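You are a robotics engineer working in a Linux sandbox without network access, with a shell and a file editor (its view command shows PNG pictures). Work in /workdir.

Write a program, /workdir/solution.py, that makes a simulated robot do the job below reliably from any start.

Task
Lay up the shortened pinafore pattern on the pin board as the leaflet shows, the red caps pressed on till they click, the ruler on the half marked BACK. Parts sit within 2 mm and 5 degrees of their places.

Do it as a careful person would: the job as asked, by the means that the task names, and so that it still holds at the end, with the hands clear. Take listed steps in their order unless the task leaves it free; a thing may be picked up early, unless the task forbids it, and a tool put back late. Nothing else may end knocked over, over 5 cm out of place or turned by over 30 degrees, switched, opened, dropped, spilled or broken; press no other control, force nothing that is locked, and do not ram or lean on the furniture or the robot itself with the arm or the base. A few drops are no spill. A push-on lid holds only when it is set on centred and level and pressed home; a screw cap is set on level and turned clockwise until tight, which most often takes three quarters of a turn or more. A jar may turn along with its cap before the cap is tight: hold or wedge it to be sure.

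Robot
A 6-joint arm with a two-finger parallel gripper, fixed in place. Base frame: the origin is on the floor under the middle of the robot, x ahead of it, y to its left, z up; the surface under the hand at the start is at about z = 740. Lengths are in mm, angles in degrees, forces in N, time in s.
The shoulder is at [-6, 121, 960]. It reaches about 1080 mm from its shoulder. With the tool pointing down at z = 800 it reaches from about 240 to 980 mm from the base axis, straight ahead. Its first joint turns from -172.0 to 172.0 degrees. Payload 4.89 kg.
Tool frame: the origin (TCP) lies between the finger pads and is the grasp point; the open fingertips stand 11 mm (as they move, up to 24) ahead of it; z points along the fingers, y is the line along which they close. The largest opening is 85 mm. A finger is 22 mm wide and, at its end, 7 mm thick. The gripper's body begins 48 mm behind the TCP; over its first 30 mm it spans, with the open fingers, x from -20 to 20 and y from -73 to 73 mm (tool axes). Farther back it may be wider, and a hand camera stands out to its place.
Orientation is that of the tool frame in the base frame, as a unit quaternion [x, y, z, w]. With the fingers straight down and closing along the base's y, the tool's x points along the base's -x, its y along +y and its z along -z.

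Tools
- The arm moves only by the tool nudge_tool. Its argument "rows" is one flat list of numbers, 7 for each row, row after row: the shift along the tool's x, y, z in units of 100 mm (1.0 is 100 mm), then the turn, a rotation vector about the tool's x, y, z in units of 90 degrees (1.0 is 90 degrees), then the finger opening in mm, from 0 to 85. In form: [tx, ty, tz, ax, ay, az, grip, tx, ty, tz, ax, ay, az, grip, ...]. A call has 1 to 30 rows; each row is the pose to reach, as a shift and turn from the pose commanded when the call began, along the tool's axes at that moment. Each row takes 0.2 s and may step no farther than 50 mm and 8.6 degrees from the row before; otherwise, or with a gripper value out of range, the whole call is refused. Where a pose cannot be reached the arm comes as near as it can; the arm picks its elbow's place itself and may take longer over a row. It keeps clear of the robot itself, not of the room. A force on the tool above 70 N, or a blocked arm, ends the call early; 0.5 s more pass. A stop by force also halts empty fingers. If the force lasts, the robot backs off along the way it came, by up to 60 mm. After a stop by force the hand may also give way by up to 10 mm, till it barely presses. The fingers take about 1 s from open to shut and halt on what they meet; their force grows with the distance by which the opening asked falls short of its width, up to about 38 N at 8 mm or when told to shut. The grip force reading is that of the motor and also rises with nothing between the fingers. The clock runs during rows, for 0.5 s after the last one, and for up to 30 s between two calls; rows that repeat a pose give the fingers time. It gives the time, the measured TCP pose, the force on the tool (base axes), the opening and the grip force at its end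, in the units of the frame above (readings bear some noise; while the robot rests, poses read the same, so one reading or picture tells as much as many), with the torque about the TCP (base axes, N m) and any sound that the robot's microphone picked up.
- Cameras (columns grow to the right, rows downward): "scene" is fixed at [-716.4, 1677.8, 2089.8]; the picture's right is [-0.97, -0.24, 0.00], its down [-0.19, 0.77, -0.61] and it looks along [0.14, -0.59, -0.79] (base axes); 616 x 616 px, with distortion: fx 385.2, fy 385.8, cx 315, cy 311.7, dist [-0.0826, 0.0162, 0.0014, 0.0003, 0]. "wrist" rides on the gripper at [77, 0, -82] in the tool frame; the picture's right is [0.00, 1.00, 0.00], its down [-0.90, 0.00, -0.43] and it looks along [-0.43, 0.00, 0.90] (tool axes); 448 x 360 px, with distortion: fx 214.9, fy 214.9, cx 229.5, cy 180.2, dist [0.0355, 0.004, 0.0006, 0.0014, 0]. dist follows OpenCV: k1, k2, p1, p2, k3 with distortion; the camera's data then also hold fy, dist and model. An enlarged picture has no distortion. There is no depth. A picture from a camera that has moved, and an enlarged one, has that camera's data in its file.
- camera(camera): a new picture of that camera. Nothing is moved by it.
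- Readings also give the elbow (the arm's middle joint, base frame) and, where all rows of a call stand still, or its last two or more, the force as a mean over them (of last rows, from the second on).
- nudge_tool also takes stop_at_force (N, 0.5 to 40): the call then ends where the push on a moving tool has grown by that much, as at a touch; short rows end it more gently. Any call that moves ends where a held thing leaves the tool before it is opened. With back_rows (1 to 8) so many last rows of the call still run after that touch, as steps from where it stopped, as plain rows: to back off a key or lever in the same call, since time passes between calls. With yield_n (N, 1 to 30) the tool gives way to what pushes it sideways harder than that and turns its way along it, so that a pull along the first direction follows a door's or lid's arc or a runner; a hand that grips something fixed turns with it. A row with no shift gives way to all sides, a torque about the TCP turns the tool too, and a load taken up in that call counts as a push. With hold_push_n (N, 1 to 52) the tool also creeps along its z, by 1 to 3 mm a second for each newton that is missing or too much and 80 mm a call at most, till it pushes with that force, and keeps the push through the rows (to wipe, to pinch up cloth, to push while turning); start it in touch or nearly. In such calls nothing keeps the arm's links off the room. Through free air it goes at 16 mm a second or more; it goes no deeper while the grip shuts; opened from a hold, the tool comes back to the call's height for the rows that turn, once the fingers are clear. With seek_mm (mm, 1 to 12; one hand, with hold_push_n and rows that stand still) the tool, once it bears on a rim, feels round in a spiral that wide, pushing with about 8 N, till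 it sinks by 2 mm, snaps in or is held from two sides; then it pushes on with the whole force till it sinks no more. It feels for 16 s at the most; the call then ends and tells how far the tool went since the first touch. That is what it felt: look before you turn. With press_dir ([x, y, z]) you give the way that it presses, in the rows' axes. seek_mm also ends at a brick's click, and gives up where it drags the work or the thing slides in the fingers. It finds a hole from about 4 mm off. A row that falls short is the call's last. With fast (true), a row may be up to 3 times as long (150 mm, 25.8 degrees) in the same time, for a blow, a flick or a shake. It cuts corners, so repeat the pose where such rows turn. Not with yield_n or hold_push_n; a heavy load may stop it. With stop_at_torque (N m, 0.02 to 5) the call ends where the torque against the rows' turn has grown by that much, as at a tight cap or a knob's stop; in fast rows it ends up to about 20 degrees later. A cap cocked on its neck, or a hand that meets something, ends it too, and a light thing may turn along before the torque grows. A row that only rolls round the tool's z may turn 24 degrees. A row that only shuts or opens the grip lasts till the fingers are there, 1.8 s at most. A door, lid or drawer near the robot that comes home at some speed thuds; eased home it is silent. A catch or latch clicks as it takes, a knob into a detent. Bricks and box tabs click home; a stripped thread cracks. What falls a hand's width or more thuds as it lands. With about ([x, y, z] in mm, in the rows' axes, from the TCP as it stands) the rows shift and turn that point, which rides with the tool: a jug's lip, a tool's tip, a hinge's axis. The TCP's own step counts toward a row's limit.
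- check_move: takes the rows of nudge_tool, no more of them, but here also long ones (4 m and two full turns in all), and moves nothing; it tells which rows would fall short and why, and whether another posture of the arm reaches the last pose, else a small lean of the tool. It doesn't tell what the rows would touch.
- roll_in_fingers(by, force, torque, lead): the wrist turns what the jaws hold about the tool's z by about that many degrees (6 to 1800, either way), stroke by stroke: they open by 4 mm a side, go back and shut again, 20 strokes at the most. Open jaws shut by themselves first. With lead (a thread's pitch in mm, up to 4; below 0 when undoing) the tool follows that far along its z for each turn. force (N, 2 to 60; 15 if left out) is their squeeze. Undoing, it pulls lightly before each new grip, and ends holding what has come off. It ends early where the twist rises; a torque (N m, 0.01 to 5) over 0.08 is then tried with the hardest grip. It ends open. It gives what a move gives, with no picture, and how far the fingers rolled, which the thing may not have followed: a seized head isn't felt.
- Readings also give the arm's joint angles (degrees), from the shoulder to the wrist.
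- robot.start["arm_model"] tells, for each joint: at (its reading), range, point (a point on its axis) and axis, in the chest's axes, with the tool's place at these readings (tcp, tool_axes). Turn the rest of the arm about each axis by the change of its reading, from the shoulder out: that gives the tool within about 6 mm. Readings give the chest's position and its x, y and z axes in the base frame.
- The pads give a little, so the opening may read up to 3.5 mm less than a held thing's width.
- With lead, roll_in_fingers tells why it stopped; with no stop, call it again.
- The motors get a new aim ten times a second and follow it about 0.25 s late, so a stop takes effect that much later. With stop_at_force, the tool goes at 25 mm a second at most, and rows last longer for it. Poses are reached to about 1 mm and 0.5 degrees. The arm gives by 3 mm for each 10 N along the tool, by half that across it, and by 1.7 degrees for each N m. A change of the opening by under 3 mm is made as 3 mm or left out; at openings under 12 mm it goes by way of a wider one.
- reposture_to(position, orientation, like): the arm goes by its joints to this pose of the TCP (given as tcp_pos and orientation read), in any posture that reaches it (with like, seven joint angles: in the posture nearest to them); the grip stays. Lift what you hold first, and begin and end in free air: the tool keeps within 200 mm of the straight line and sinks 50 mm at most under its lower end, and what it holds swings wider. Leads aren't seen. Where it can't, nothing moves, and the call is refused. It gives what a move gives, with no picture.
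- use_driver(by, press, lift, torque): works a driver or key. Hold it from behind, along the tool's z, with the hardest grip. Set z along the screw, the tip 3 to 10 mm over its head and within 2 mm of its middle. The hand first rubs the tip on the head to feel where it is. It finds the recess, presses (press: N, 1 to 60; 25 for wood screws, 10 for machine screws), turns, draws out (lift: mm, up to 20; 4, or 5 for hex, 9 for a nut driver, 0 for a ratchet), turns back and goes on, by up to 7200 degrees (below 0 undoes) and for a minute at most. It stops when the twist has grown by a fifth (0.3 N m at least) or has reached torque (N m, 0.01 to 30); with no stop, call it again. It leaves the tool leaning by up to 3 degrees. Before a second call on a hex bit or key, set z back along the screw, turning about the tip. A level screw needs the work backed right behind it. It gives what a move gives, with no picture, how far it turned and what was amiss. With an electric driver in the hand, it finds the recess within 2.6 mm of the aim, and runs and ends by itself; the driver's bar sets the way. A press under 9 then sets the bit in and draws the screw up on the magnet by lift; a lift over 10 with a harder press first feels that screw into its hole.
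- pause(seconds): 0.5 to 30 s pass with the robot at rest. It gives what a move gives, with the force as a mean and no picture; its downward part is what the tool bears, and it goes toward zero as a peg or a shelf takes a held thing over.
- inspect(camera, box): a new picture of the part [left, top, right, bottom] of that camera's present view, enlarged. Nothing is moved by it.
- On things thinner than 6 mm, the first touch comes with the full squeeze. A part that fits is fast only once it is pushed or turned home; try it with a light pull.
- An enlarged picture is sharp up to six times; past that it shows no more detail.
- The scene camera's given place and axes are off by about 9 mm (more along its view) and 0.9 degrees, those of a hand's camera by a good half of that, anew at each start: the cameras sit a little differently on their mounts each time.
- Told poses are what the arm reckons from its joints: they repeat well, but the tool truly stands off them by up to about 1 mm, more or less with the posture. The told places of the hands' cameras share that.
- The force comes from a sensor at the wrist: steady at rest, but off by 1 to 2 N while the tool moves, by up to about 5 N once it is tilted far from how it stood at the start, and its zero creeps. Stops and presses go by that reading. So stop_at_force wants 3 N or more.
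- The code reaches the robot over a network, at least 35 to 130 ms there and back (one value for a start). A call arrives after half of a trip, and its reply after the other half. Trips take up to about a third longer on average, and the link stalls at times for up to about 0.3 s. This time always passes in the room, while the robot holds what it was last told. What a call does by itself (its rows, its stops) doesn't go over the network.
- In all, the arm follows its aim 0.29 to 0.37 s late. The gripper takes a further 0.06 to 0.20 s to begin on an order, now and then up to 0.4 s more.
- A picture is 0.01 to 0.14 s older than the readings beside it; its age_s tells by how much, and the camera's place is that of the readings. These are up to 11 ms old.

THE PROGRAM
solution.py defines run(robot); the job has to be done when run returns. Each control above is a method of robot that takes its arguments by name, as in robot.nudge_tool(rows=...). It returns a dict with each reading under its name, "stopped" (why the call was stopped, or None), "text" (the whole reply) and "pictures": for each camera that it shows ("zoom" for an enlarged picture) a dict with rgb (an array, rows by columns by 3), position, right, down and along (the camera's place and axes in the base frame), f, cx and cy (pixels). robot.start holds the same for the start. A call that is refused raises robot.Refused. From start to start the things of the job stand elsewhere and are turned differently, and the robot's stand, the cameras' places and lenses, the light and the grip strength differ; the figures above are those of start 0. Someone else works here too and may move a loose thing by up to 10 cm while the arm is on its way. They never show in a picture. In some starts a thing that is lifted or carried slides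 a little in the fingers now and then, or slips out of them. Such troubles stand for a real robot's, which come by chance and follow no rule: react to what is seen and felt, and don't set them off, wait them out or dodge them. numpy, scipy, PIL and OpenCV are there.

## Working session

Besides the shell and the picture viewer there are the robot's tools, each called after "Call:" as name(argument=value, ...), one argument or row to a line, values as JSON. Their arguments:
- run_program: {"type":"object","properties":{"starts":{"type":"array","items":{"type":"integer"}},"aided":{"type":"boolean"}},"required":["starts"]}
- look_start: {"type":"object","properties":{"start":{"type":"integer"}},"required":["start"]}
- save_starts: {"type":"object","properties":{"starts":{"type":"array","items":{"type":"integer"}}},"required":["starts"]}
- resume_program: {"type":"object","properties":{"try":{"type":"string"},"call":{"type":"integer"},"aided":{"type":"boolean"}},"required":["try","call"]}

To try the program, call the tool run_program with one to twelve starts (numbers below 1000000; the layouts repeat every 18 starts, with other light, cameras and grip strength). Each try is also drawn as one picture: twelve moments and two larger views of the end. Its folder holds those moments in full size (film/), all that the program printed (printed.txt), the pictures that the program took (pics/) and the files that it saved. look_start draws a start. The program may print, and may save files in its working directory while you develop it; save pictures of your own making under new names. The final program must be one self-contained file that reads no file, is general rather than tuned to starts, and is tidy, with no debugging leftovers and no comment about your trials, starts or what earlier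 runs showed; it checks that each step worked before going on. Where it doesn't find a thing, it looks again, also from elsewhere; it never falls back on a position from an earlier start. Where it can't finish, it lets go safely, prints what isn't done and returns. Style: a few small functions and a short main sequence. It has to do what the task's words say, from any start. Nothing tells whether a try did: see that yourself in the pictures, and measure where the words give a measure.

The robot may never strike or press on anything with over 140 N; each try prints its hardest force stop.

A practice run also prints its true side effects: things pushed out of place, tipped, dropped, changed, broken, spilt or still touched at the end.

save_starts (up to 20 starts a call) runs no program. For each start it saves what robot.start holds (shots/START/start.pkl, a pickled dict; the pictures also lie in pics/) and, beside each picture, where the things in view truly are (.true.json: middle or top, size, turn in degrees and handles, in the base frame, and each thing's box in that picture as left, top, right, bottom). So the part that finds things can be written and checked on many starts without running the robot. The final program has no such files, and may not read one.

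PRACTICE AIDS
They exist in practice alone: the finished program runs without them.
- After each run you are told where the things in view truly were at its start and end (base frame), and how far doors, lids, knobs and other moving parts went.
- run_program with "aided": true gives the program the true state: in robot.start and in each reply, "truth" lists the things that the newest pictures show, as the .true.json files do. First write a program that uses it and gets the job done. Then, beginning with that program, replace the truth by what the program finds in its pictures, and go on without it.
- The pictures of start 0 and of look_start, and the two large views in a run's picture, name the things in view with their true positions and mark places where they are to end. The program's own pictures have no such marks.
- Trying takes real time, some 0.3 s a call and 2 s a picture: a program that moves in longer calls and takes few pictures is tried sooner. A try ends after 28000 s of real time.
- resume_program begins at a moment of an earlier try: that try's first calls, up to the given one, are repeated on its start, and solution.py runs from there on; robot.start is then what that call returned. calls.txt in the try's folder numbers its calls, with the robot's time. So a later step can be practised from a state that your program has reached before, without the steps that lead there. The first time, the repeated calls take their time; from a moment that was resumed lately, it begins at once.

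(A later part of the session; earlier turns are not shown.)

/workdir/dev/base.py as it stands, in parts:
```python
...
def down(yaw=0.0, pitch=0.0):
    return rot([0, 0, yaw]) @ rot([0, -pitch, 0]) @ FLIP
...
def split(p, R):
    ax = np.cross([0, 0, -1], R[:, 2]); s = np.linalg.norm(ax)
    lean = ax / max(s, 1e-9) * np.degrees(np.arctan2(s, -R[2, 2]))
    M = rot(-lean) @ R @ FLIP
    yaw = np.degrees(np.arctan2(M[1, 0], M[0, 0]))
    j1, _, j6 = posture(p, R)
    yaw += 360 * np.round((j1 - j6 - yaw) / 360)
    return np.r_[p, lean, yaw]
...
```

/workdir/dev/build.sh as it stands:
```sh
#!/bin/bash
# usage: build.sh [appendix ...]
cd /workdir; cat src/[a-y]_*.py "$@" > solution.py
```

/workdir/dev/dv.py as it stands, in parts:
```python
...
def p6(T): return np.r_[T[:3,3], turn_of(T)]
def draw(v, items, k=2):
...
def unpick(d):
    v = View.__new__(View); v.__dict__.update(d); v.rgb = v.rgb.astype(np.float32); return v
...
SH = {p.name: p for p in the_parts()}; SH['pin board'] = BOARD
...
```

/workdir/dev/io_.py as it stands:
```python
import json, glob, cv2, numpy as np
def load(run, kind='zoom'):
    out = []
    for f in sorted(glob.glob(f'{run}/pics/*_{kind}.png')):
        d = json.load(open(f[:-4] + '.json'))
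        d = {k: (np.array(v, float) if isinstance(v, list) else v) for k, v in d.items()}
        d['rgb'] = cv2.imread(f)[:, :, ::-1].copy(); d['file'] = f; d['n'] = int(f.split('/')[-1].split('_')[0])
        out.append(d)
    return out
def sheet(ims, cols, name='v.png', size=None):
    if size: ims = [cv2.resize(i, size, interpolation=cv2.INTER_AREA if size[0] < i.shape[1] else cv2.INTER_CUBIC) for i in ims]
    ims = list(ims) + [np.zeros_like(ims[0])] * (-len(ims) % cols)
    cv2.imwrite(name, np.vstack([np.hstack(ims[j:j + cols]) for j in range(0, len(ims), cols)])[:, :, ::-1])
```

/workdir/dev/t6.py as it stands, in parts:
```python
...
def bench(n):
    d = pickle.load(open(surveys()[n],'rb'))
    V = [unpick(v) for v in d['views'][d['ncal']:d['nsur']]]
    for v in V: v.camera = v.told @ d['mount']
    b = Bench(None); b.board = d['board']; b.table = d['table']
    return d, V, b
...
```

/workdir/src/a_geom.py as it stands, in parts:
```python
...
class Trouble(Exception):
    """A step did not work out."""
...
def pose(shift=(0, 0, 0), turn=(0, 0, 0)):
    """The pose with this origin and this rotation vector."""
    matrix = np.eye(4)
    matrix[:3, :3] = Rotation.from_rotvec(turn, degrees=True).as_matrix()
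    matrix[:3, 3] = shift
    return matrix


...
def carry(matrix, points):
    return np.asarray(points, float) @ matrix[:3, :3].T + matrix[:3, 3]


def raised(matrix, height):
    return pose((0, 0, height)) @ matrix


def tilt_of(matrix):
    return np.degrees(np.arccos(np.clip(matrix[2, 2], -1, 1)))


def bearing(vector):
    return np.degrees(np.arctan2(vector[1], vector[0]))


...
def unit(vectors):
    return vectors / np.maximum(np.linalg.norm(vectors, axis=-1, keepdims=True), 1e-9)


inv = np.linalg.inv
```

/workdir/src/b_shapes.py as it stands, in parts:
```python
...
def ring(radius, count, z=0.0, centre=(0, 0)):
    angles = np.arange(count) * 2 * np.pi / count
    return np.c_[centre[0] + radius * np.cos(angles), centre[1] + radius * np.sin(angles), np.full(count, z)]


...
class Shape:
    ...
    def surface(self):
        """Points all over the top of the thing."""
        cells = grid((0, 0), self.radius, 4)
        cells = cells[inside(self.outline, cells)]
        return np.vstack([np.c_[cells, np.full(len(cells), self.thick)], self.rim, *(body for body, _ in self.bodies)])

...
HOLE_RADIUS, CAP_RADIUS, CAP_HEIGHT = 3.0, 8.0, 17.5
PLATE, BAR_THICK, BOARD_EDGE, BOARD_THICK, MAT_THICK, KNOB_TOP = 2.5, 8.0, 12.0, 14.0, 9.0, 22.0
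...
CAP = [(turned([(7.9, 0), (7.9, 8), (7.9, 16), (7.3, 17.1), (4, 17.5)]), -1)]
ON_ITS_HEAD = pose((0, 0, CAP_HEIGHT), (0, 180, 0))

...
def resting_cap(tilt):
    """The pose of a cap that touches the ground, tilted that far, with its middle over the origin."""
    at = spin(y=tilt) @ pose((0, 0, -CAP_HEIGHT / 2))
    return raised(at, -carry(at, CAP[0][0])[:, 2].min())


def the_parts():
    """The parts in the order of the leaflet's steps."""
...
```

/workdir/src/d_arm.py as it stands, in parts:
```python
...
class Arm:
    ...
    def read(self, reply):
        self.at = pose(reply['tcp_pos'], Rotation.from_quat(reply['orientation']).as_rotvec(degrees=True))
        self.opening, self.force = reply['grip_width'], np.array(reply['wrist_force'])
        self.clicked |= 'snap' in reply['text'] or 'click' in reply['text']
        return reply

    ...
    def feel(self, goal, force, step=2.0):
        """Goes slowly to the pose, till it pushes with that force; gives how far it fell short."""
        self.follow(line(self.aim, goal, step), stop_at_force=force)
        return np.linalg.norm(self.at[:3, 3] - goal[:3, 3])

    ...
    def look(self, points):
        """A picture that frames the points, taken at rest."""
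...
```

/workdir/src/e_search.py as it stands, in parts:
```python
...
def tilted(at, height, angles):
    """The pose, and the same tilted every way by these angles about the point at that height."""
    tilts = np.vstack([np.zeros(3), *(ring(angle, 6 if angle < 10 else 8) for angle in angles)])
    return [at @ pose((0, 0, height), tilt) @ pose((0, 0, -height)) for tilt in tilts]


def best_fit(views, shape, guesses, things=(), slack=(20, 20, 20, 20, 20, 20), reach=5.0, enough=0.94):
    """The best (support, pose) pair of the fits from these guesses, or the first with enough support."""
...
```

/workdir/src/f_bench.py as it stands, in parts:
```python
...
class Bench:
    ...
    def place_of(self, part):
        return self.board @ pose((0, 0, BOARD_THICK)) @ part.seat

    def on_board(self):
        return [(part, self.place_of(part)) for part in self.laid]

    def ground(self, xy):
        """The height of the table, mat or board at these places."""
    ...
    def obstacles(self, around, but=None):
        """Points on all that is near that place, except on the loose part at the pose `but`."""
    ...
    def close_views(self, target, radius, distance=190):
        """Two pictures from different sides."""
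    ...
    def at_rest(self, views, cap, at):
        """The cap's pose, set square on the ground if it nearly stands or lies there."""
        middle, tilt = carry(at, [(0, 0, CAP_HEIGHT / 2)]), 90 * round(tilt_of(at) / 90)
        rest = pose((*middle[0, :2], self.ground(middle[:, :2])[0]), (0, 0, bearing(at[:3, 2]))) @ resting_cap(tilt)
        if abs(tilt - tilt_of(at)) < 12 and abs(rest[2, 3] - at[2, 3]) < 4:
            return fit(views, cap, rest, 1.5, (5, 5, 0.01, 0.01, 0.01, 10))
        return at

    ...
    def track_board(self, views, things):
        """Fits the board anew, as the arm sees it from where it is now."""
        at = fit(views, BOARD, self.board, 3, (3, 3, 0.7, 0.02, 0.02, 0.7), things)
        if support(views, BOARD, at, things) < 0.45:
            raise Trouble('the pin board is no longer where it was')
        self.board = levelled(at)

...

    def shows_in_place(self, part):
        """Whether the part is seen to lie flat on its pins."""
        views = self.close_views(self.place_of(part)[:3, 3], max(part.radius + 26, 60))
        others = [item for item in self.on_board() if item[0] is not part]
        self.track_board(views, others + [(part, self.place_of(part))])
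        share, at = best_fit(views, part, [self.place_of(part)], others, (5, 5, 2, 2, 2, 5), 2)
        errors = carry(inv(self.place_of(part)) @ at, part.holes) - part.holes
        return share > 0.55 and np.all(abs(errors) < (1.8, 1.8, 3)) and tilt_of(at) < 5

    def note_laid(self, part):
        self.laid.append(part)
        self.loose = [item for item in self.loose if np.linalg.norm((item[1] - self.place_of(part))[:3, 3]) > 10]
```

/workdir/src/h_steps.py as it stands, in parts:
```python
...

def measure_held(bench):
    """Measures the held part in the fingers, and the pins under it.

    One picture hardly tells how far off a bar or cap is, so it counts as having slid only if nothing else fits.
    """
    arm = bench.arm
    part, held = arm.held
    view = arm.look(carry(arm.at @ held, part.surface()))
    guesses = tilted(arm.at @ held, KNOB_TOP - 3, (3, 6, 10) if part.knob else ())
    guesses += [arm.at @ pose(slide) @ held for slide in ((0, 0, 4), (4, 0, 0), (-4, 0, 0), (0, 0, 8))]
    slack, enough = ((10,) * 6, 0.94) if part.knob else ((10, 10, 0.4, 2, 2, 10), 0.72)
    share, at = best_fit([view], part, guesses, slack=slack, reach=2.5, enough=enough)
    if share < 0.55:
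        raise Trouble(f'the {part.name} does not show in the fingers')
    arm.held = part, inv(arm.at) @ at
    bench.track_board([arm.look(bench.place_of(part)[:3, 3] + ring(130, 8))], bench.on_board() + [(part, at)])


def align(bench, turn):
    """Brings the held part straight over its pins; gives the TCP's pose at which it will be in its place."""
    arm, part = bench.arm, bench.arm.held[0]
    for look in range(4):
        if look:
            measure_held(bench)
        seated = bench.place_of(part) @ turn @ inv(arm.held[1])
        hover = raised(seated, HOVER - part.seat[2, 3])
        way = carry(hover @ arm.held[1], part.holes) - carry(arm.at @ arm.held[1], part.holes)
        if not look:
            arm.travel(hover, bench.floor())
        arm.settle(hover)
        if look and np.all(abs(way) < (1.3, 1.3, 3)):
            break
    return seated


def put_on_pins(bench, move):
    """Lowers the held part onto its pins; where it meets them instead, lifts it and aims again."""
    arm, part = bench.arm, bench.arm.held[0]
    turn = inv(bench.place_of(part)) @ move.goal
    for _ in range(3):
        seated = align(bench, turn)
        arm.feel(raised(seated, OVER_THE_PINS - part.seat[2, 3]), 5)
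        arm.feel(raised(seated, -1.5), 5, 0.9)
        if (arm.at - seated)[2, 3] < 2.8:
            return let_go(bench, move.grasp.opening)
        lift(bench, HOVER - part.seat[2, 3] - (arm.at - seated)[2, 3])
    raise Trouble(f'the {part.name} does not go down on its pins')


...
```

View /workdir/v.png

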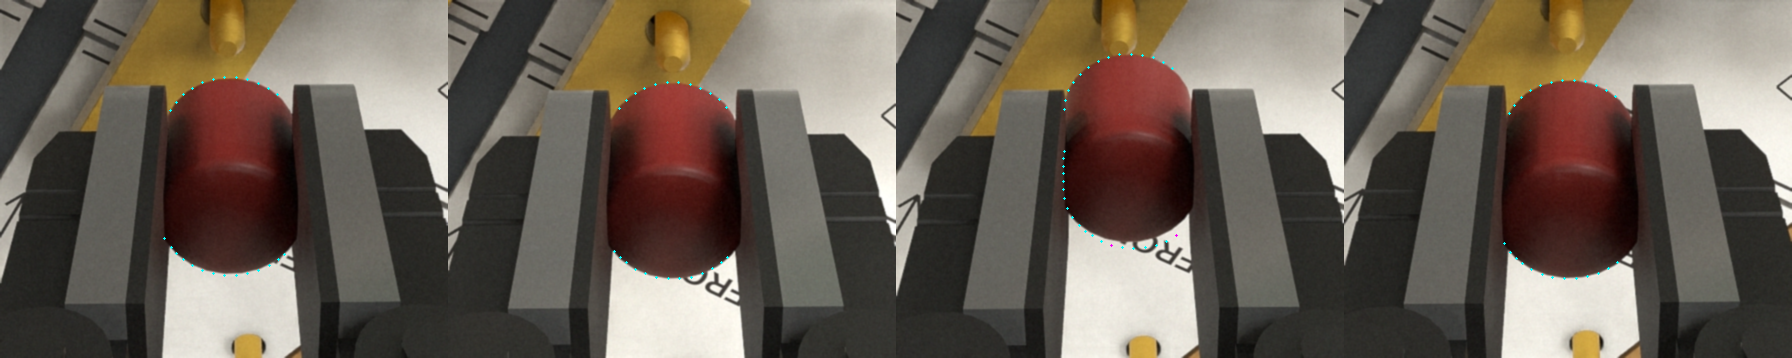

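```bash
cd /workdir && python - <<'E'
def sub(f, a, b):
    s = open(f).read()
    assert s.count(a) == 1, (f, a, s.count(a))
    open(f, 'w').write(s.replace(a, b))
s=open('src/h_steps.py').read()
a=s.index('def measure_held'); b=s.index('def align')
s=s[:a]+'''def fit_held(view, part, before):
    """The (support, pose) pair of the held part, which may have swung or slid in the fingers.

    One picture hardly tells how far off a small part is. So it is taken not to have slid while
    that fits, and a cap that shows well aside of its pose to have slid straight up or down.
    """
    guesses = tilted(before, KNOB_TOP - 3, (3, 6, 10) if part.knob else ())
    guesses += [pose(view.tool[:3, :3] @ slide) @ before for slide in ((0, 0, 4), (4, 0, 0), (-4, 0, 0), (0, 0, 8))]
    slack = {'cap': (10, 10, 0.4, 0.1, 0.1, 10), 'bar': (10, 10, 0.4, 2, 2, 10)}.get(part.kind, (10,) * 6)
    share, at = best_fit([view], part, guesses, slack=slack, reach=2.5, enough=0.94 if part.knob else 0.72)
    sight = (at - view.camera)[:3, 3]
    back = sight * ((before - at)[:2, 3] @ sight[:2]) / (sight[:2] @ sight[:2])
    return share, pose(back) @ at if part.kind == 'cap' and np.hypot(*back[:2]) > 1.2 else at


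def measure_held(bench):
    """Measures the held part in the fingers, and the pins under it."""
    arm = bench.arm
    part, held = arm.held
    share, at = fit_held(arm.look(carry(arm.at @ held, part.surface())), part, arm.at @ held)
    if share < 0.55:
        raise Trouble(f'the {part.name} does not show in the fingers')
    arm.held = part, inv(arm.at) @ at
    bench.track_board([arm.look(bench.place_of(part)[:3, 3] + ring(130, 8))], bench.on_board() + [(part, at)])


'''+s[b:]
open('src/h_steps.py','w').write(s)
sub('src/h_steps.py', "        if (arm.at - seated)[2, 3] < 2.8:", "        if (arm.at - seated)[2, 3] < (2.8 if part.knob else 5):")
sub('src/f_bench.py', '''        """The cap's pose, set square on the ground if it nearly stands or lies there."""
        middle, tilt = carry(at, [(0, 0, CAP_HEIGHT / 2)]), 90 * round(tilt_of(at) / 90)
        rest = pose((*middle[0, :2], self.ground(middle[:, :2])[0]), (0, 0, bearing(at[:3, 2]))) @ resting_cap(tilt)
''', '''        """The cap's pose, set square on what is under it if it nearly stands or lies there."""
        middle, tilt = carry(at, (0, 0, CAP_HEIGHT / 2)), 90 * round(tilt_of(at) / 90)
        points = self.obstacles(middle)
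        under = (np.linalg.norm((points - middle)[:, :2], axis=1) < 3) & (points[:, 2] < middle[2] - 4)
        height = points[under, 2].max(initial=self.table)
        rest = pose((*middle[:2], height), (0, 0, bearing(at[:3, 2]))) @ resting_cap(tilt)
''')
E
python - <<'E'
exec(open('/workdir/dev/dv.py').read())
import re
res=[];D=[]
for f in sorted(glob.glob('/workdir/runs/02[135]_start*/trace.txt')):
    d=pickle.load(open(f[:-3]+'pkl','rb')); first=False
    for l in open(f):
        if ' pick ' in l: first=True
        m=re.search(r'fit#(\d+) (.*(?:cap)) views \[(\d+)\] share (\S+) at \[(.*?)\] tilt (\S+) vs start \[(.*)\]',l)
        if not m or not first: continue
        first=False
        n,vs,at,th=d['fits'][int(m.group(1))]; v=unpick(d['views'][vs[0]])
        dv=np.array(m.group(7).split(),float); st=at@inv(pose(dv[:3],dv[3:]))
        sh,a=fit_held(v,SH[n],st)
        e=p6(inv(st)@a); res.append(sh); D.append(e)
        if sh<0.8 or np.linalg.norm(e[:3])>1.6: print(f.split('/')[-2],m.group(1),n,round(sh,2),m.group(4),e,dv)
D=np.array(D);print(len(res),np.percentile(res,[0,1,5,25,50]),np.median(D,0),1.48*np.median(abs(D-np.median(D,0)),0))
E
```

```text
021_start33 54 front skirt cap 1.0 0.99 [ 0.12  2.25 -0.19 -0.01  0.   -3.1 ] [ 0.25  2.2  -0.18 -0.42 -0.95 -0.7 ]
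021_start33 102 back bodice cap 0.97 0.97 [ 0.4   1.62 -0.13 -0.01 -0.    0.11] [ 0.43  1.57 -0.09 -0.51 -0.34  0.65]
021_start35 54 front skirt cap 1.0 1.00 [ 1.08  1.3  -0.22  0.01 -0.01  4.47] [ 1.12  1.29 -0.2  -0.12 -0.42  3.72]
023_start46 61 back bodice cap 1.0 1.00 [ 0.11  1.8  -0.19  0.   -0.   -1.8 ] [ 0.27  1.68 -0.16 -0.59 -1.18 -3.29]
025_start127 62 front skirt cap 1.0 1.00 [ 0.17  1.7  -0.28 -0.    0.   -1.99] [ 0.29  1.66 -0.22 -0.25 -1.24 -2.2 ]
025_start135 60 back skirt cap 0.98 0.98 [ 0.01  0.05  3.11 -0.    0.01 -0.72] [ 2.   -0.08  0.2  -0.29  1.81 -0.31]
025_start137 63 front skirt cap 0.97 1.00 [-0.87  1.6  -0.23 -0.01 -0.    0.24] [-0.74  1.46 -0.2  -0.76 -1.05 -2.92]
025_start137 75 back skirt cap 0.94 0.93 [-0.23  1.58 -0.29 -0.01  0.01 -1.97] [-0.16  1.5  -0.28 -0.56 -0.33 -0.  ]
025_start138 75 front skirt cap 0.73 0.93 [ 0.01  1.37 -6.86 -0.02 -0.    1.42] [-1.62  1.1  -4.1  -2.49 -0.96  2.13]
146 [0.73 0.85 0.92 0.98 1.  ] [ 0.18  0.45 -0.3  -0.   -0.01  0.02] [0.32 0.64 0.1  0.   0.   0.42]
```

```bash
cd /workdir && for s in 136 130 140; do echo "== $s"; awk '/== seam/{p=1} p' runs/025_start$s/trace.txt | grep -v "settle\|board" | cut -c1-150 | head -12; done; echo; grep -B4 "left the tool" runs/025_start135/trace.txt | cut -c1-150; grep -B5 "not get hold" runs/025_start138/trace.txt | cut -c1-150
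```

```text
== 136
[591] == seam ruler
[598]    fit#76 seam ruler views [125, 126] share 0.97 at [705.48 -57.55 750.96] tilt 0.5 vs start [ 0.61 -0.52  0.52  0.25 -0.39  0.52]
[598]   pick seam ruler at [705.5 -57.6 751. ] tilt 0 lean 0 w 15/27 tooltilt 0 j6 73 st 537 -> [626. 232. 767.]
[604]    feel 5: short 1.0 d [0.47 0.01 0.84] [ 0.05  0.   -0.14] F [0.2 0.2 0.1]
[605]    grip 7 -> 14.7 F [0.2 0.4 0. ]
[606]    feel 6: short 0.4 d [ 0.27 -0.29  0.04] [ 0.05  0.   -0.14] F [-0.1  0.2 -0.7]
[608]    reply: stopped in row 6: the held thing left the tool; the commanded pose is now the measured one | 
[608] TROUBLE in go the seam ruler slipped out of the fingers
[609]    grip 7 -> 6.6 F [ 0.4 -0.2 -0.4]
[621]    fit#79 seam ruler views [130, 131] share 0.44 at [626.09 230.92 766.02] tilt 0.8 vs start [ 0.63 -0.01 -1.22 -0.22 -0.81  0.39]
[621]   in place seam ruler False [ 0.63 -0.01 -1.22 -0.22 -0.81  0.39]
[672] survey [('seam ruler', [673.0, 59.0])]
== 130
[611] == seam ruler
[618]    fit#72 seam ruler views [126, 127] share 0.99 at [704.08  42.58 749.18] tilt 0.5 vs start [ 0.12 -0.26  0.33 -0.02 -0.54  0.5 ]
[618]   pick seam ruler at [704.1  42.6 749.2] tilt 1 lean 0 w 15/27 tooltilt 1 j6 82 st 536 -> [624. 332. 766.]
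[625]    feel 5: short 0.7 d [-0.3   0.36  0.53] [-0.08 -0.14  0.2 ] F [0.9 0.2 0.6]
[626]    grip 7 -> 14.8 F [0.8 0.  0.5]
[627]    feel 6: short 0.4 d [ 0.1   0.36 -0.07] [-0.24 -0.14 -0.29] F [ 0.9 -0.7 -0.9]
[629]    reply: stopped in row 9: the held thing left the tool; the commanded pose is now the measured one | 
[629] TROUBLE in go the seam ruler slipped out of the fingers
[630]    grip 7 -> 6.7 F [ 0.6 -0.6  0.4]
[642]    fit#75 seam ruler views [131, 132] share 0.41 at [624.45 330.76 764.74] tilt 1.0 vs start [ 0.66 -0.08 -1.03  0.6  -0.79  0.32]
[642]   in place seam ruler False [ 0.66 -0.08 -1.03  0.6  -0.79  0.32]
[693] survey [('seam ruler', [645.0, 217.0])]
== 140
[668] == seam ruler
[675]    fit#70 seam ruler views [145, 146] share 0.96 at [675.88 -57.41 749.99] tilt 0.3 vs start [ 0.5  -0.55  0.58  0.    0.34  0.63]
[675]   pick seam ruler at [675.9 -57.4 750. ] tilt 0 lean 0 w 15/27 tooltilt 0 j6 75 st 508 -> [608. 235. 767.]
[681]    feel 5: short 1.1 d [-0.06 -0.85 -0.69] [-0.18  0.03 -0.02] F [-0.2  0.   0. ]
[682]    grip 7 -> 14.8 F [-0.3 -0.1  0. ]
[683]    feel 6: short 1.4 d [-0.36 -0.75 -1.09] [-0.18  0.03 -0.02] F [-0.2 -0.3 -0.7]
[685]    reply: stopped in row 5: the held thing left the tool; the commanded pose is now the measured one | 
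[685] TROUBLE in go the seam ruler slipped out of the fingers
[686]    grip 7 -> 7.2 F [-0.4  0.   0. ]
[699]    fit#73 seam ruler views [150, 151] share 0.37 at [607.4  234.   765.19] tilt 0.1 vs start [ 0.55 -0.5  -0.89  0.04 -0.07  0.43]
[699]   in place seam ruler False [ 0.55 -0.5  -0.89  0.04 -0.07  0.43]
[750] survey [('seam ruler', [650.0, 9.0])]

[460]    settle d [0.54 0.12 0.22] [0.14 0.08 0.27]
[463]    feel 5: short 0.4 d [ 0.14 -0.28 -0.28] [0.14 0.08 0.27] F [-0.5 -0.1  0.2]
[464]    grip 8.0 -> 16.0 F [-0.7  0.1  0.3]
[465]    feel 6: short 0.5 d [-0.16 -0.08  0.42] [ 0.11 -0.03  0.27] F [-0.3  0.1 -0.8]
[467]    reply: stopped in row 12: the held thing left the tool; the commanded pose is now the measured on | 
[241]   pick front side strip at [704.2 718.7 750. ] tilt 0 lean 20 w 15/27 tooltilt 20 j6 -53 st 795 -> [635. 514. 763.]
[244]    settle d [ 0.    0.57 -0.2 ] [ 0.04 -0.37 -0.06]
[247]    feel 5: short 0.7 d [0.09 0.72 0.12] [ 0.04 -0.37 -0.06] F [ 0.1  0.4 -0.9]
[248]    grip 7 -> 6.5 F [ 0.2  0.6 -0.8]
[249]    grip 27 -> 27.6 F [ 0.1  0.5 -0.6]
[250] TROUBLE in pick the fingers did not get hold of the front side strip
```

```bash
cd /workdir && python - <<'E'
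import re,glob,collections,numpy as np
np.set_printoptions(precision=2,suppress=True,linewidth=170)
S=collections.defaultdict(list); E=collections.defaultdict(list)
X=collections.defaultdict(list); P=[]
for f in sorted(glob.glob('runs/02[135]_start*/trace.txt')):
    L=open(f).read().split('\n')
    for i,l in enumerate(L):
        m=re.search(r'in place (.*) (True|False) \[(.*)\]',l)
        if m:
            sh=float(re.search(r'share (\S+)',L[i-1]).group(1)); k=m.group(1).split()[-1]
            S[k,m.group(2)].append(sh); E[k,m.group(2)].append(np.array(m.group(3).split(),float))
        m=re.search(r'fit#\d+ (.*) views \[\d+, \d+\] share (\S+)',l)
        if m and 'board' not in m.group(1) and 'in place' not in L[i+1]: X[m.group(1).split()[-1],'pick' in L[i+1]].append(float(m.group(2)))
for k in sorted(S):
    a=np.sort(S[k]); print(k,len(a),a[:5] if k[1]=='True' else a[-8:], 'maxerr',abs(np.array(E[k])).max(0)[:5] if k[1]=='True' else '')
for k in sorted(X):
    a=np.sort(X[k]); print('examine',k,len(a),a[:6] if k[1] else a[-8:])
E
```

```text
('bar', 'False') 5 [0.13 0.14 0.16 0.87 0.9 ] maxerr 
('bar', 'True') 72 [0.84 0.86 0.86 0.86 0.88] maxerr [0.66 0.72 0.72 0.74 1.44]
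('bodice', 'False') 6 [0.08 0.09 0.09 0.09 0.1  0.1 ] maxerr 
('bodice', 'True') 72 [0.87 0.88 0.9  0.91 0.92] maxerr [0.8  0.63 0.95 0.47 0.47]
('cap', 'False') 43 [0.31 0.31 0.32 0.32 0.34 0.34 0.36 0.37] maxerr 
('cap', 'True') 142 [0.88 0.89 0.89 0.89 0.9 ] maxerr [0.6  0.58 1.69 1.13 0.82]
('ruler', 'False') 3 [0.37 0.41 0.44] maxerr 
('ruler', 'True') 34 [0.88 0.88 0.89 0.89 0.9 ] maxerr [0.74 0.84 1.18 0.42 0.95]
('skirt', 'False') 5 [0.08 0.12 0.16 0.22 0.23] maxerr 
('skirt', 'True') 72 [0.73 0.75 0.91 0.91 0.92] maxerr [0.73 0.69 1.49 2.43 0.38]
('strip', 'False') 3 [0.16 0.22 0.37] maxerr 
('strip', 'True') 72 [0.77 0.78 0.79 0.82 0.82] maxerr [0.85 0.94 1.51 0.81 0.97]
examine ('bar', True) 80 [0.87 0.87 0.88 0.89 0.9  0.91]
examine ('bodice', True) 78 [0.61 0.92 0.93 0.93 0.93 0.94]
examine ('cap', False) 81 [1. 1. 1. 1. 1. 1. 1. 1.]
examine ('cap', True) 210 [0.61 0.71 0.79 0.79 0.8  0.8 ]
examine ('ruler', True) 37 [0.86 0.88 0.89 0.91 0.94 0.94]
examine ('skirt', True) 77 [0.73 0.87 0.88 0.89 0.89 0.92]
examine ('strip', False) 2 [0.5  0.58]
examine ('strip', True) 83 [0.83 0.85 0.86 0.87 0.88 0.88]
```

```bash
cd /workdir && sed -i 's/return share > 0.55 and np.all(abs(errors)/return share > 0.6 and np.all(abs(errors)/' src/f_bench.py && for f in runs/02[135]_start*/trace.txt; do grep -B1 "in place .* bar False" $f | grep -q "share 0.[89]" && { echo $f; grep -B5 -A16 "in place .* bar False" $f | grep -v "settle\|feel 6" | cut -c1-160; }; done
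```

```text
runs/021_start23/trace.txt
[412]    feel 5: short 0.4 d [-0.39 -0.04  0.14] [ 0.32 -0.24 -0.05] F [ 0.5  0.3 -0.2]
[413]    feel 5: short 3.5 d [-0.19  0.86  3.34] [ 0.32 -0.24 -0.21] F [0.9 1.1 0.1]
[414]    grip 68 -> 68.0 F [ 0.6  0.2 -0.4]
[422]    board#40 share 0.90 [746.24 310.32 749.82 -89.89]
[422]    fit#41 front joining bar views [101, 102] share 0.87 at [728.06 329.74 768.76] tilt 3.3 vs start [ 0.55  0.27  2.45 -3.07 -1.18  0.22]
[422]   in place front joining bar False [ 0.55  0.27  2.45 -3.07 -1.18  0.22]
[428]    fit#42 front joining bar views [103, 104] share 0.90 at [728.04 329.81 768.54] tilt 3.3 vs start [ 0.28  0.03 -0.31  3.09  1.15  0.31]
[428]   pick front joining bar at [728.  329.8 768.5] tilt 3 lean 0 w 18/30 tooltilt 3 j6 16 st 654 -> [728. 330. 766.]
[435]    feel 5: short 1.1 d [-0.23 -1.03 -0.18] [-0.   -0.23 -0.19] F [ 0.5 -0.1  1. ]
[436]    grip 10 -> 18.0 F [0.4 0.1 0.9]
[442]    fit#43 front joining bar views [106] share 0.97 at [728.04 329.58 809.04] tilt 0.7 vs start [ 0.19  0.27  0.12  0.11  0.59 -0.33]
[444]    board#44 share 0.76 [746.27 310.   749.84 -90.  ]
[447]    feel 5: short 1.0 d [-0.82  0.06 -0.49] [0.02 0.25 0.08] F [0.7 0.  0.2]
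[448]    feel 5: short 0.7 d [-0.22 -0.14  0.61] [-0.09  0.25 -0.03] F [ 0.2 -0.6  2.1]
[449]    grip 30 -> 29.9 F [ 0.5 -0.3  0.1]
[457]    board#45 share 0.92 [746.26 310.34 749.77 -89.9 ]
[457]    fit#46 front joining bar views [108, 109] share 0.93 at [727.33 330.72 765.87] tilt 1.3 vs start [-0.41 -0.48 -0.38 -0.02 -1.32 -0.54]
[457]   in place front joining bar True [-0.41 -0.48 -0.38 -0.02 -1.32 -0.54]
runs/025_start132/trace.txt
[397]    feel 5: short 0.6 d [-0.17  0.53 -0.06] [-0.17  0.2   0.01] F [-0.1  0.2  0.1]
[398]    feel 5: short 4.0 d [-0.07  0.43  3.94] [-0.17  0.2   0.01] F [0.2 0.1 0.5]
[399]    grip 68 -> 68.0 F [0.1 0.1 0.3]
[407]    board#52 share 0.93 [645.85 259.73 749.75 -89.93]
[407]    fit#53 back joining bar views [96, 97] share 0.90 at [627.76 239.35 769.21] tilt 2.3 vs start [ 0.35  0.28  2.97 -2.24 -0.52 -0.73]
[407]   in place back joining bar False [ 0.35  0.28  2.97 -2.24 -0.52 -0.73]
[413]    fit#54 back joining bar views [98, 99] share 0.93 at [627.94 239.33 768.81] tilt 2.1 vs start [ 0.12  0.2  -1.09  2.06  0.39 -0.71]
[413]   pick back joining bar at [627.9 239.3 768.8] tilt 2 lean 0 w 18/30 tooltilt 2 j6 11 st 518 -> [627. 240. 766.]
[419]    feel 5: short 0.9 d [ 0.74 -0.1   0.42] [-0.18 -0.34  0.03] F [0.4 0.6 0.2]
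[420]    grip 10 -> 18.2 F [-0.3  2.4  0.2]
[426]    fit#55 back joining bar views [101] share 1.00 at [627.57 239.16 808.24] tilt 0.7 vs start [ 0.26 -0.02 -0.12  0.43 -0.14  0.06]
[428]    board#56 share 0.88 [645.69 259.5  749.72 -90.  ]
[432]    feel 5: short 0.4 d [-0.13  0.2  -0.27] [ 0.27 -0.09 -0.19] F [0.7 0.3 0. ]
[433]    feel 5: short 1.1 d [-0.13  0.3   1.03] [ 0.27 -0.2  -0.19] F [ 0.1 -0.3  2.2]
[434]    grip 30 -> 30.0 F [0.3 0.2 0.6]
[442]    board#57 share 0.94 [646.   259.78 749.79 -89.91]
[442]    fit#58 back joining bar views [103, 104] share 0.88 at [627.19 239.98 766.12] tilt 1.1 vs start [-0.23 -0.45 -0.17 -0.39 -0.98 -0.2 ]
[442]   in place back joining bar True [-0.23 -0.45 -0.17 -0.39 -0.98 -0.2 ]
```

```bash
cd /workdir && python - <<'E'
exec(open('/workdir/dev/dv.py').read())
import re
Z=collections.defaultdict(list)
for f in sorted(glob.glob('runs/02[135]_start*/trace.txt')):
    for l in open(f):
        m=re.search(r'in place (.*) True \[(.*)\]',l)
        if m:
            p=SH[m.group(1)]; d=np.array(m.group(2).split(),float)
            e=carry(pose(d[:3],d[3:]),p.holes)-p.holes
            Z[p.kind].append((e[:,2].max(),e[:,2].min(),abs(e[:,:2]).max(),f[5:18]))
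for k,v in Z.items():
    a=np.array([x[:3] for x in v]); print(k,len(a),'zmax',np.sort(a[:,0])[-5:],'median',np.median(a[:,0]).round(2),'zmin',a[:,1].min().round(2),'xy',np.sort(a[:,2])[-3:], sorted(v)[-1][3])
E
```

```text
template 144 zmax [0.83 0.88 0.92 1.01 2.98] median 0.12 zmin -0.53 xy [0.75 0.76 0.83] 021_start23/t
strip 72 zmax [1.29 1.42 1.44 1.76 2.24] median 0.35 zmin -0.86 xy [0.93 0.94 0.95] 023_start38/t
bar 72 zmax [0.15 0.16 0.17 0.2  0.29] median -0.2 zmin -0.76 xy [0.7  0.71 0.72] 023_start44/t
cap 142 zmax [1.23 1.32 1.35 1.4  1.69] median 0.81 zmin 0.18 xy [0.57 0.58 0.6 ] 023_start38/t
ruler 34 zmax [1.17 1.17 1.24 1.5  1.69] median 0.81 zmin 0.07 xy [0.82 0.89 0.9 ] 023_start49/t
```

```bash
cd /workdir && grep -n "in place" runs/021_start23/trace.txt | head -5 | cut -c1-140; grep -B7 "in place front skirt" runs/021_start23/trace.txt | cut -c1-150; grep -B7 "in place back skirt T" runs/025_start132/trace.txt | cut -c1-150;  grep -B7 "in place back bodice T" runs/025_start132/trace.txt | cut -c1-150; python - <<'E'
exec(open('/workdir/dev/dv.py').read())
import re
L=open('runs/021_start23/trace.txt').read().split('\n')
i=[k for k,l in enumerate(L) if 'in place front skirt T' in l][0]; a=int(re.search(r'fit#(\d+)',L[i-1]).group(1))
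d=pickle.load(open('runs/021_start23/trace.pkl','rb')); d2=pickle.load(open('runs/025_start132/trace.pkl','rb'))
ims=[d['views'][k]['rgb'] for k in d['fits'][a][1]+[101,108]]+[d2['views'][k]['rgb'] for k in (96,97,103,104)]
sheet(ims,4,'v.png',(448,358))
E
```

```text
19:[108]   in place front bodice True [ 0.42 -0.6   0.57  0.29 -0.44 -0.36]
36:[142]   in place back bodice True [ 0.13 -0.3   0.78  0.29 -0.31  0.06]
53:[176]   in place front skirt True [ 0.51  0.53  1.49  2.43 -0.34 -0.05]
63:[201]   in place back skirt False [-0.56 -0.47  1.08  1.2   0.27  0.12]
80:[288]   in place back skirt True [ 0.43 -0.41  0.42 -0.16 -0.31  0.1 ]
[164]    board#12 share 0.77 [745.92 310.26 749.82 -90.01]
[165]    settle d [-0.08 -0.16 -0.14] [ 0.07 -0.05  0.02]
[166]    feel 5: short 0.8 d [ 0.42 -0.16 -0.64] [ 0.07 -0.05  0.02] F [ 0.8  0.  -0.3]
[167]    feel 5: short 3.0 d [-0.68 -0.16  2.96] [-0.04 -0.07  0.02] F [0.  0.4 0.3]
[168]    grip 27 -> 26.6 F [ 0.5  0.2 -0.3]
[176]    board#13 share 0.90 [746.01 310.21 749.68 -89.99]
[176]    fit#14 front skirt views [44, 45] share 0.95 at [679.14 359.72 765.09] tilt 2.5 vs start [ 0.51  0.53  1.49  2.43 -0.34 -0.05]
[176]   in place front skirt True [ 0.51  0.53  1.49  2.43 -0.34 -0.05]
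--
[620]    board#63 share 0.68 [746.15 309.97 749.83 -89.99]
[621]    settle d [0.34 0.11 0.13] [-0.03 -0.03 -0.17]
[622]    feel 5: short 0.9 d [ 0.54 -0.39  0.53] [-0.01 -0.15 -0.17] F [1.3 0.1 1.2]
[623]    feel 5: short 3.0 d [0.44 0.01 2.93] [ 0.1  -0.13 -0.18] F [-0.4  0.5  1.3]
[624]    grip 28.0 -> 27.7 F [-0.1 -0.6  0.2]
[632]    board#64 share 0.81 [746.17 310.29 749.91 -90.29]
[632]    fit#65 front skirt cap views [138, 139] share 0.89 at [710.11 329.97 775.15] tilt 1.0 vs start [0.5  0.26 0.76 0.86 0.52 0.59]
[632]   in place front skirt cap True [0.5  0.26 0.76 0.86 0.52 0.59]
[244]    board#27 share 0.96 [645.79 259.96 748.77 -90.04]
[245]    settle d [ 0.13 -0.23  0.53] [-0.12 -0.04 -0.01]
[246]    feel 5: short 0.7 d [ 0.13 -0.03  0.73] [-0.12 -0.04 -0.01] F [ 0.  -0.1 -0.5]
[247]    feel 5: short 2.9 d [-0.17 -0.03  2.93] [-0.12 -0.04 -0.01] F [ 0.3 -0.3  0.5]
[248]    grip 27 -> 27.1 F [ 0.5 -0.3  0.3]
[256]    board#28 share 0.92 [645.95 259.53 749.35 -90.05]
[256]    fit#29 back skirt views [64, 65] share 0.73 at [578.9  209.37 764.18] tilt 0.0 vs start [ 0.21  0.39  0.82 -0.01  0.02  0.33]
[256]   in place back skirt True [ 0.21  0.39  0.82 -0.01  0.02  0.33]
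[162]    board#13 share 0.90 [645.64 259.69 748.97 -90.02]
[165]    settle d [-0.17 -0.6  -0.66] [0.37 0.08 0.04]
[166]    feel 5: short 0.7 d [-0.37 -0.5  -0.36] [0.37 0.08 0.04] F [-0.5 -0.7 -0.4]
[167]    feel 5: short 2.4 d [-0.37 -0.3   2.34] [ 0.36 -0.08  0.04] F [-0.4 -0.3  0.6]
[168]    grip 27 -> 27.1 F [-0.3 -0.3  0.4]
[176]    board#14 share 0.79 [646.05 259.62 749.24 -90.05]
[176]    fit#15 back bodice views [46, 47] share 0.96 at [688.17 232.49 764.  ] tilt 0.1 vs start [ 0.09 -0.55  0.75 -0.   -0.12  0.04]
[176]   in place back bodice True [ 0.09 -0.55  0.75 -0.   -0.12  0.04]
```

View /workdir/v.png

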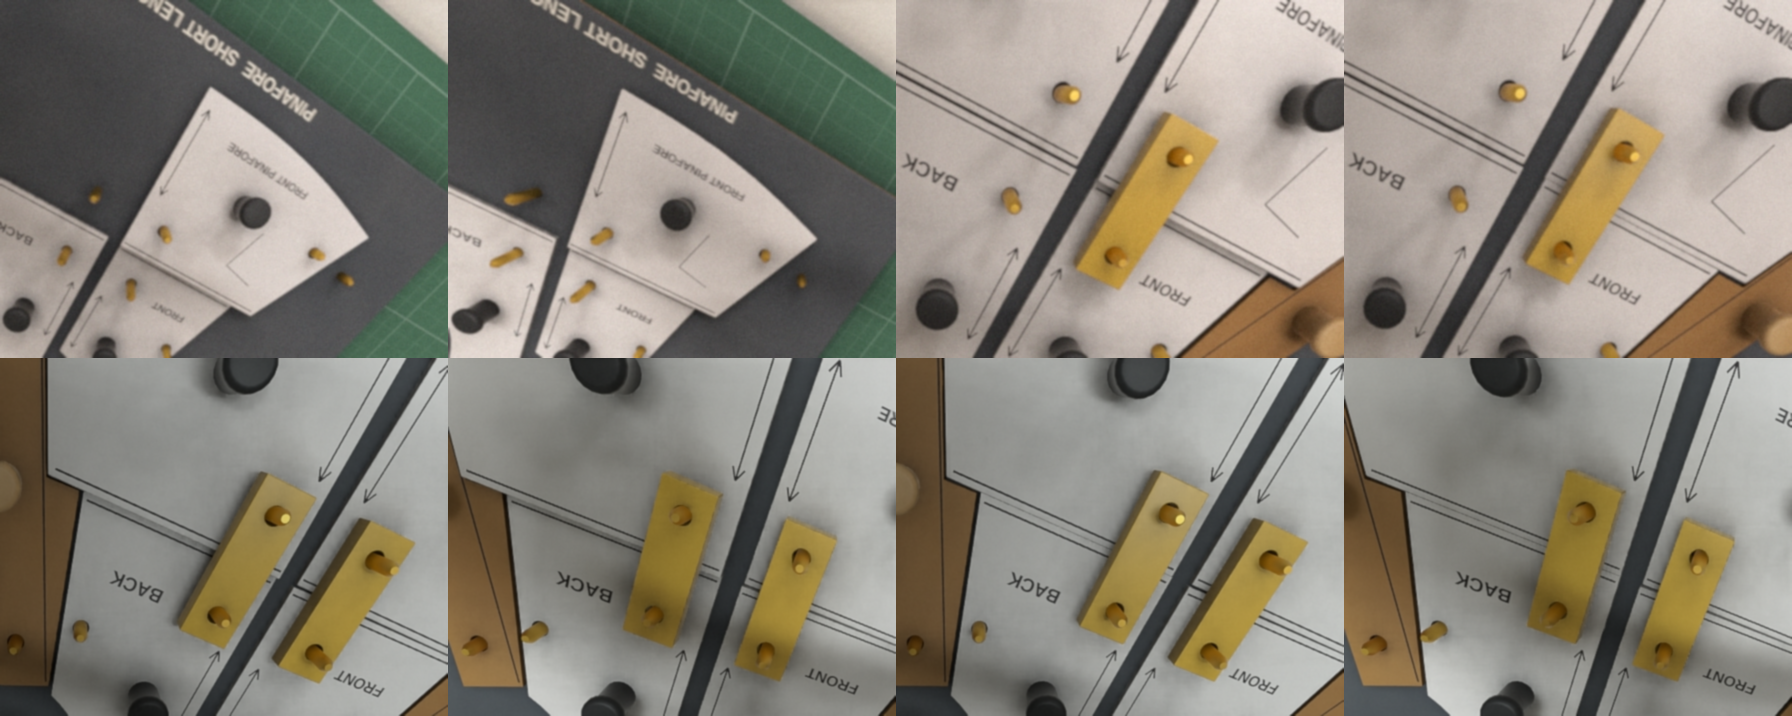

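```bash
cd /workdir && cat > dev/t9.py <<'E'
exec(open('/workdir/dev/dv.py').read())
import re,sys
Z=collections.defaultdict(list)
for f in sorted(glob.glob('runs/02[135]_start*/trace.txt'))[int(sys.argv[1])::2]:
    L=open(f).read().split('\n'); d=pickle.load(open(f[:-3]+'pkl','rb'))
    for i,l in enumerate(L):
        m=re.search(r'in place (.*) True \[(.*)\]',l)
        if not m: continue
        p=SH[m.group(1)]
        if not p.knob: continue
        k=int(re.search(r'fit#(\d+)',L[i-1]).group(1))
        n,vs,at,th=d['fits'][k]; V=[unpick(d['views'][j]) for j in vs]; th=[(SH[a],b) for a,b in th]
        place=d['fits'][k-1][2]@pose((0,0,BOARD_THICK))@p.seat
        sh,a=best_fit(V,p,[place]+tilted(raised(place,PLATE/2),0,(2.5,))[1:],th,(5,5,2,2,2,5),2,enough=0.9)
        e=carry(inv(place)@a,p.holes)-p.holes
        print(p.kind,f[5:17],k,round(sh,2),e[:,2].max().round(2),(carry(inv(place)@a,p.rim)-p.rim)[:,2].max().round(2),tilt_of(a).round(1),abs(e[:,:2]).max().round(2),flush=True)
E
python dev/t9.py 0 > /tmp/a0.txt & python dev/t9.py 1 > /tmp/a1.txt; wait; for k in template strip ruler; do cat /tmp/a?.txt | grep ^$k | sort -k5 -n | tail -6; done; cat /tmp/a?.txt | sort -k4 -n | head -4
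```

```text
template 025_start132 15 0.96 0.83 0.86 0.1 0.56
template 021_start23/ 9 0.93 0.88 1.21 0.5 0.3
template 023_start44/ 9 0.94 1.01 1.05 0.1 0.55
template 025_start127 29 0.94 2.41 3.13 2.1 0.72
template 025_start132 29 0.9 2.47 3.23 2.2 0.73
template 021_start23/ 14 0.95 2.98 3.8 2.5 0.57
strip 021_start25/ 31 0.83 1.28 1.5 0.6 0.13
strip 023_start37/ 35 0.77 1.36 1.69 0.9 0.53
strip 023_start52/ 29 0.79 1.68 1.99 0.8 0.6
strip 025_start137 42 0.82 2.07 2.48 1.0 0.96
strip 023_start38/ 57 0.86 2.23 2.61 1.1 0.75
strip 021_start31/ 31 0.78 2.25 2.6 1.0 0.42
ruler 023_start51/ 72 0.92 1.1 1.28 0.4 0.65
ruler 025_start137 83 0.91 1.17 1.45 0.9 0.89
ruler 023_start41/ 71 0.91 1.18 1.47 0.9 0.77
ruler 021_start25/ 92 0.91 1.24 1.54 0.9 0.27
ruler 023_start46/ 78 0.93 1.5 1.72 0.5 0.82
ruler 023_start49/ 78 0.95 1.69 1.99 0.7 0.53
strip 023_start37/ 35 0.77 1.36 1.69 0.9 0.53
strip 021_start31/ 31 0.78 2.25 2.6 1.0 0.42
strip 023_start52/ 29 0.79 1.68 1.99 0.8 0.6
strip 023_start38/ 52 0.82 0.21 0.24 0.1 0.68
```

```bash
cd /workdir && python - <<'E'
exec(open('/workdir/dev/dv.py').read())
ims=[]
for run,k in (('021_start31',31),('023_start38',57),('025_start137',42)):
    d=pickle.load(open(f'runs/{run}/trace.pkl','rb')); n,vs,at,th=d['fits'][k]
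    for j in vs: ims.append(draw(unpick(d['views'][j]),[],1))
    print(n)
sheet([ims[i] for i in (0,2,4,1,3,5)],3,'v.png',(520,416))
E
```

```text
back side strip
back side strip
back side strip
```

View /workdir/v.png

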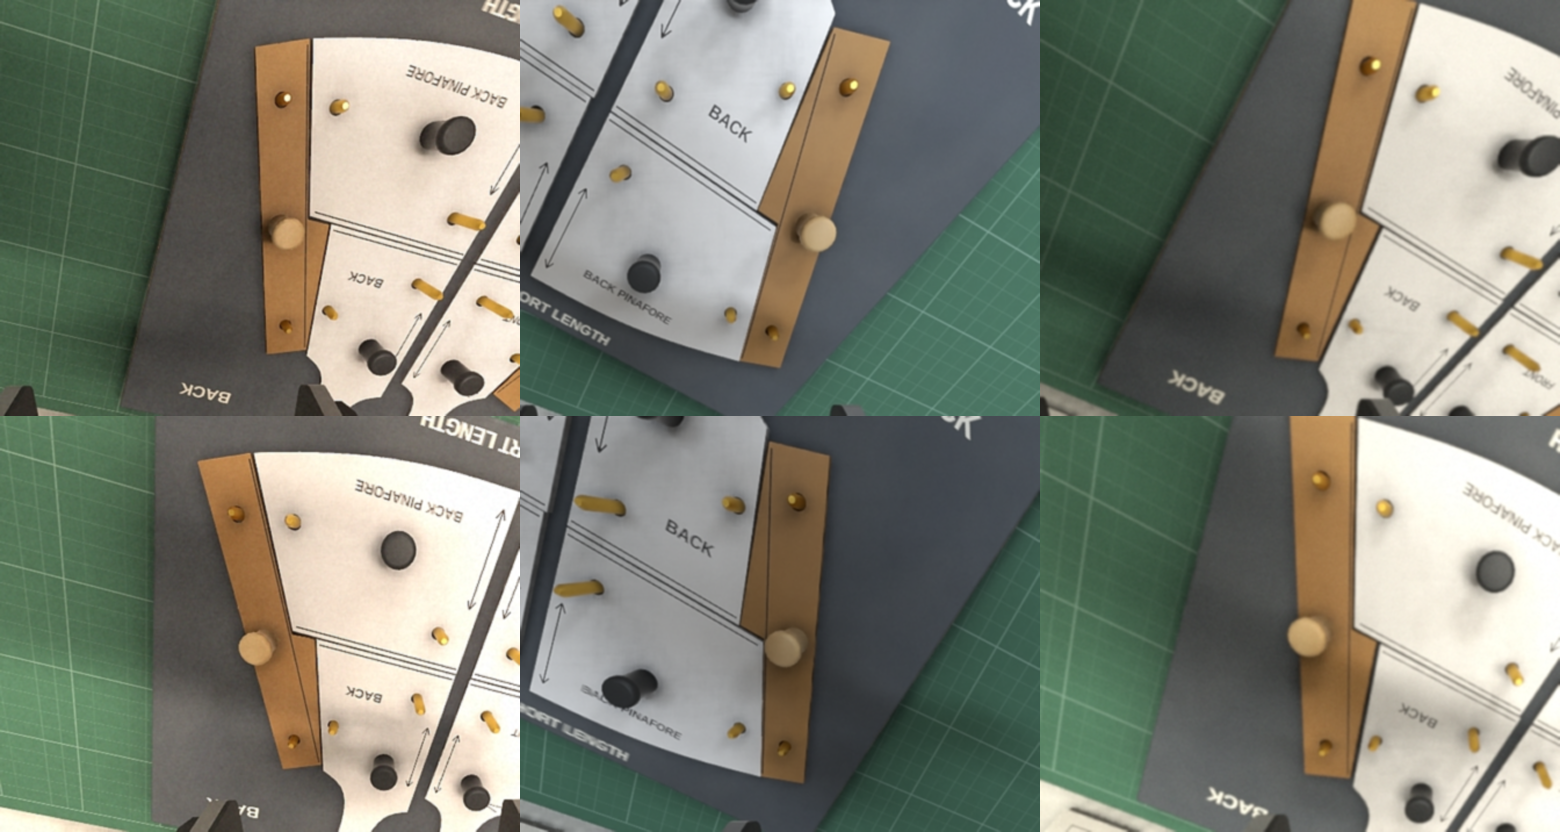

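```bash
cd /workdir && python - <<'E'
def sub(f, a, b):
    s = open(f).read()
    assert s.count(a) == 1, (f, a, s.count(a))
    open(f, 'w').write(s.replace(a, b))
s=open('src/f_bench.py').read()
a=s.index('    def shows_in_place'); b=s.index('    def note_laid')
s=s[:a]+'''    def shows_in_place(self, part):
        """Whether the part is seen to lie flat on its pins, and not on a neighbour's edge."""
        views = self.close_views(self.place_of(part)[:3, 3], max(part.radius + 26, 60))
        others = self.on_board()
        self.track_board(views, others + [(part, self.place_of(part))])
        place = self.place_of(part)
        guesses = [place] + (tilted(raised(place, PLATE / 2), 0, (2.5,)) if part.kind == 'template' else [])
        share, at = best_fit(views, part, guesses, others, (5, 5, 2, 2, 2, 5), 2, enough=0.9)
        limits = 1.8, 1.8, 1.8 if part.kind in ('template', 'bar') else 3
        errors = carry(inv(place) @ at, part.holes) - part.holes
        return share > 0.6 and np.all(abs(errors) < limits) and tilt_of(at) < 5

'''+s[b:]
open('src/f_bench.py','w').write(s)
sub('src/b_shapes.py', """ON_ITS_HEAD = pose(""", """SEAMS_MEET = np.array([80, -18, 0])
ON_ITS_HEAD = pose(""")
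sub('src/h_steps.py', '''def put_on_pins(bench, move):
''', '''def off_the_seams(bench, part):
    """The shift by which a piece takes up its play on the pins, so that it does not land on a neighbour's edge."""
    seat = part.seat[:3, 3]
    away = unit(seat - SEAMS_MEET * (np.sign(seat[0]), 1, 1)) * (part.kind in ('template', 'strip'))
    return pose(bench.board[:3, :3] @ away * 0.8)


def put_on_pins(bench, move):
''')
sub('src/h_steps.py', "        arm.feel(raised(seated, -1.5), 5, 0.9)", "        arm.feel(off_the_seams(bench, part) @ raised(seated, -1.5), 5, 0.9)")
E
dev/build.sh dev/trace.py && awk 'length>120 {print FILENAME": "FNR": "length}' src/*.py; python -c "
exec(open('/workdir/dev/dv.py').read())
class B: board=np.eye(4)
for p in the_parts(): print(p.name, off_the_seams(B,p)[:3,3])
" | head -8
```

```text
front bodice [0.53 0.6  0.  ]
back bodice [-0.53  0.6   0.  ]
front skirt [ 0.42 -0.68  0.  ]
back skirt [-0.42 -0.68  0.  ]
front side strip [-0.76  0.26  0.  ]
back side strip [0.76 0.26 0.  ]
front joining bar [0. 0. 0.]
back joining bar [0. 0. 0.]
```

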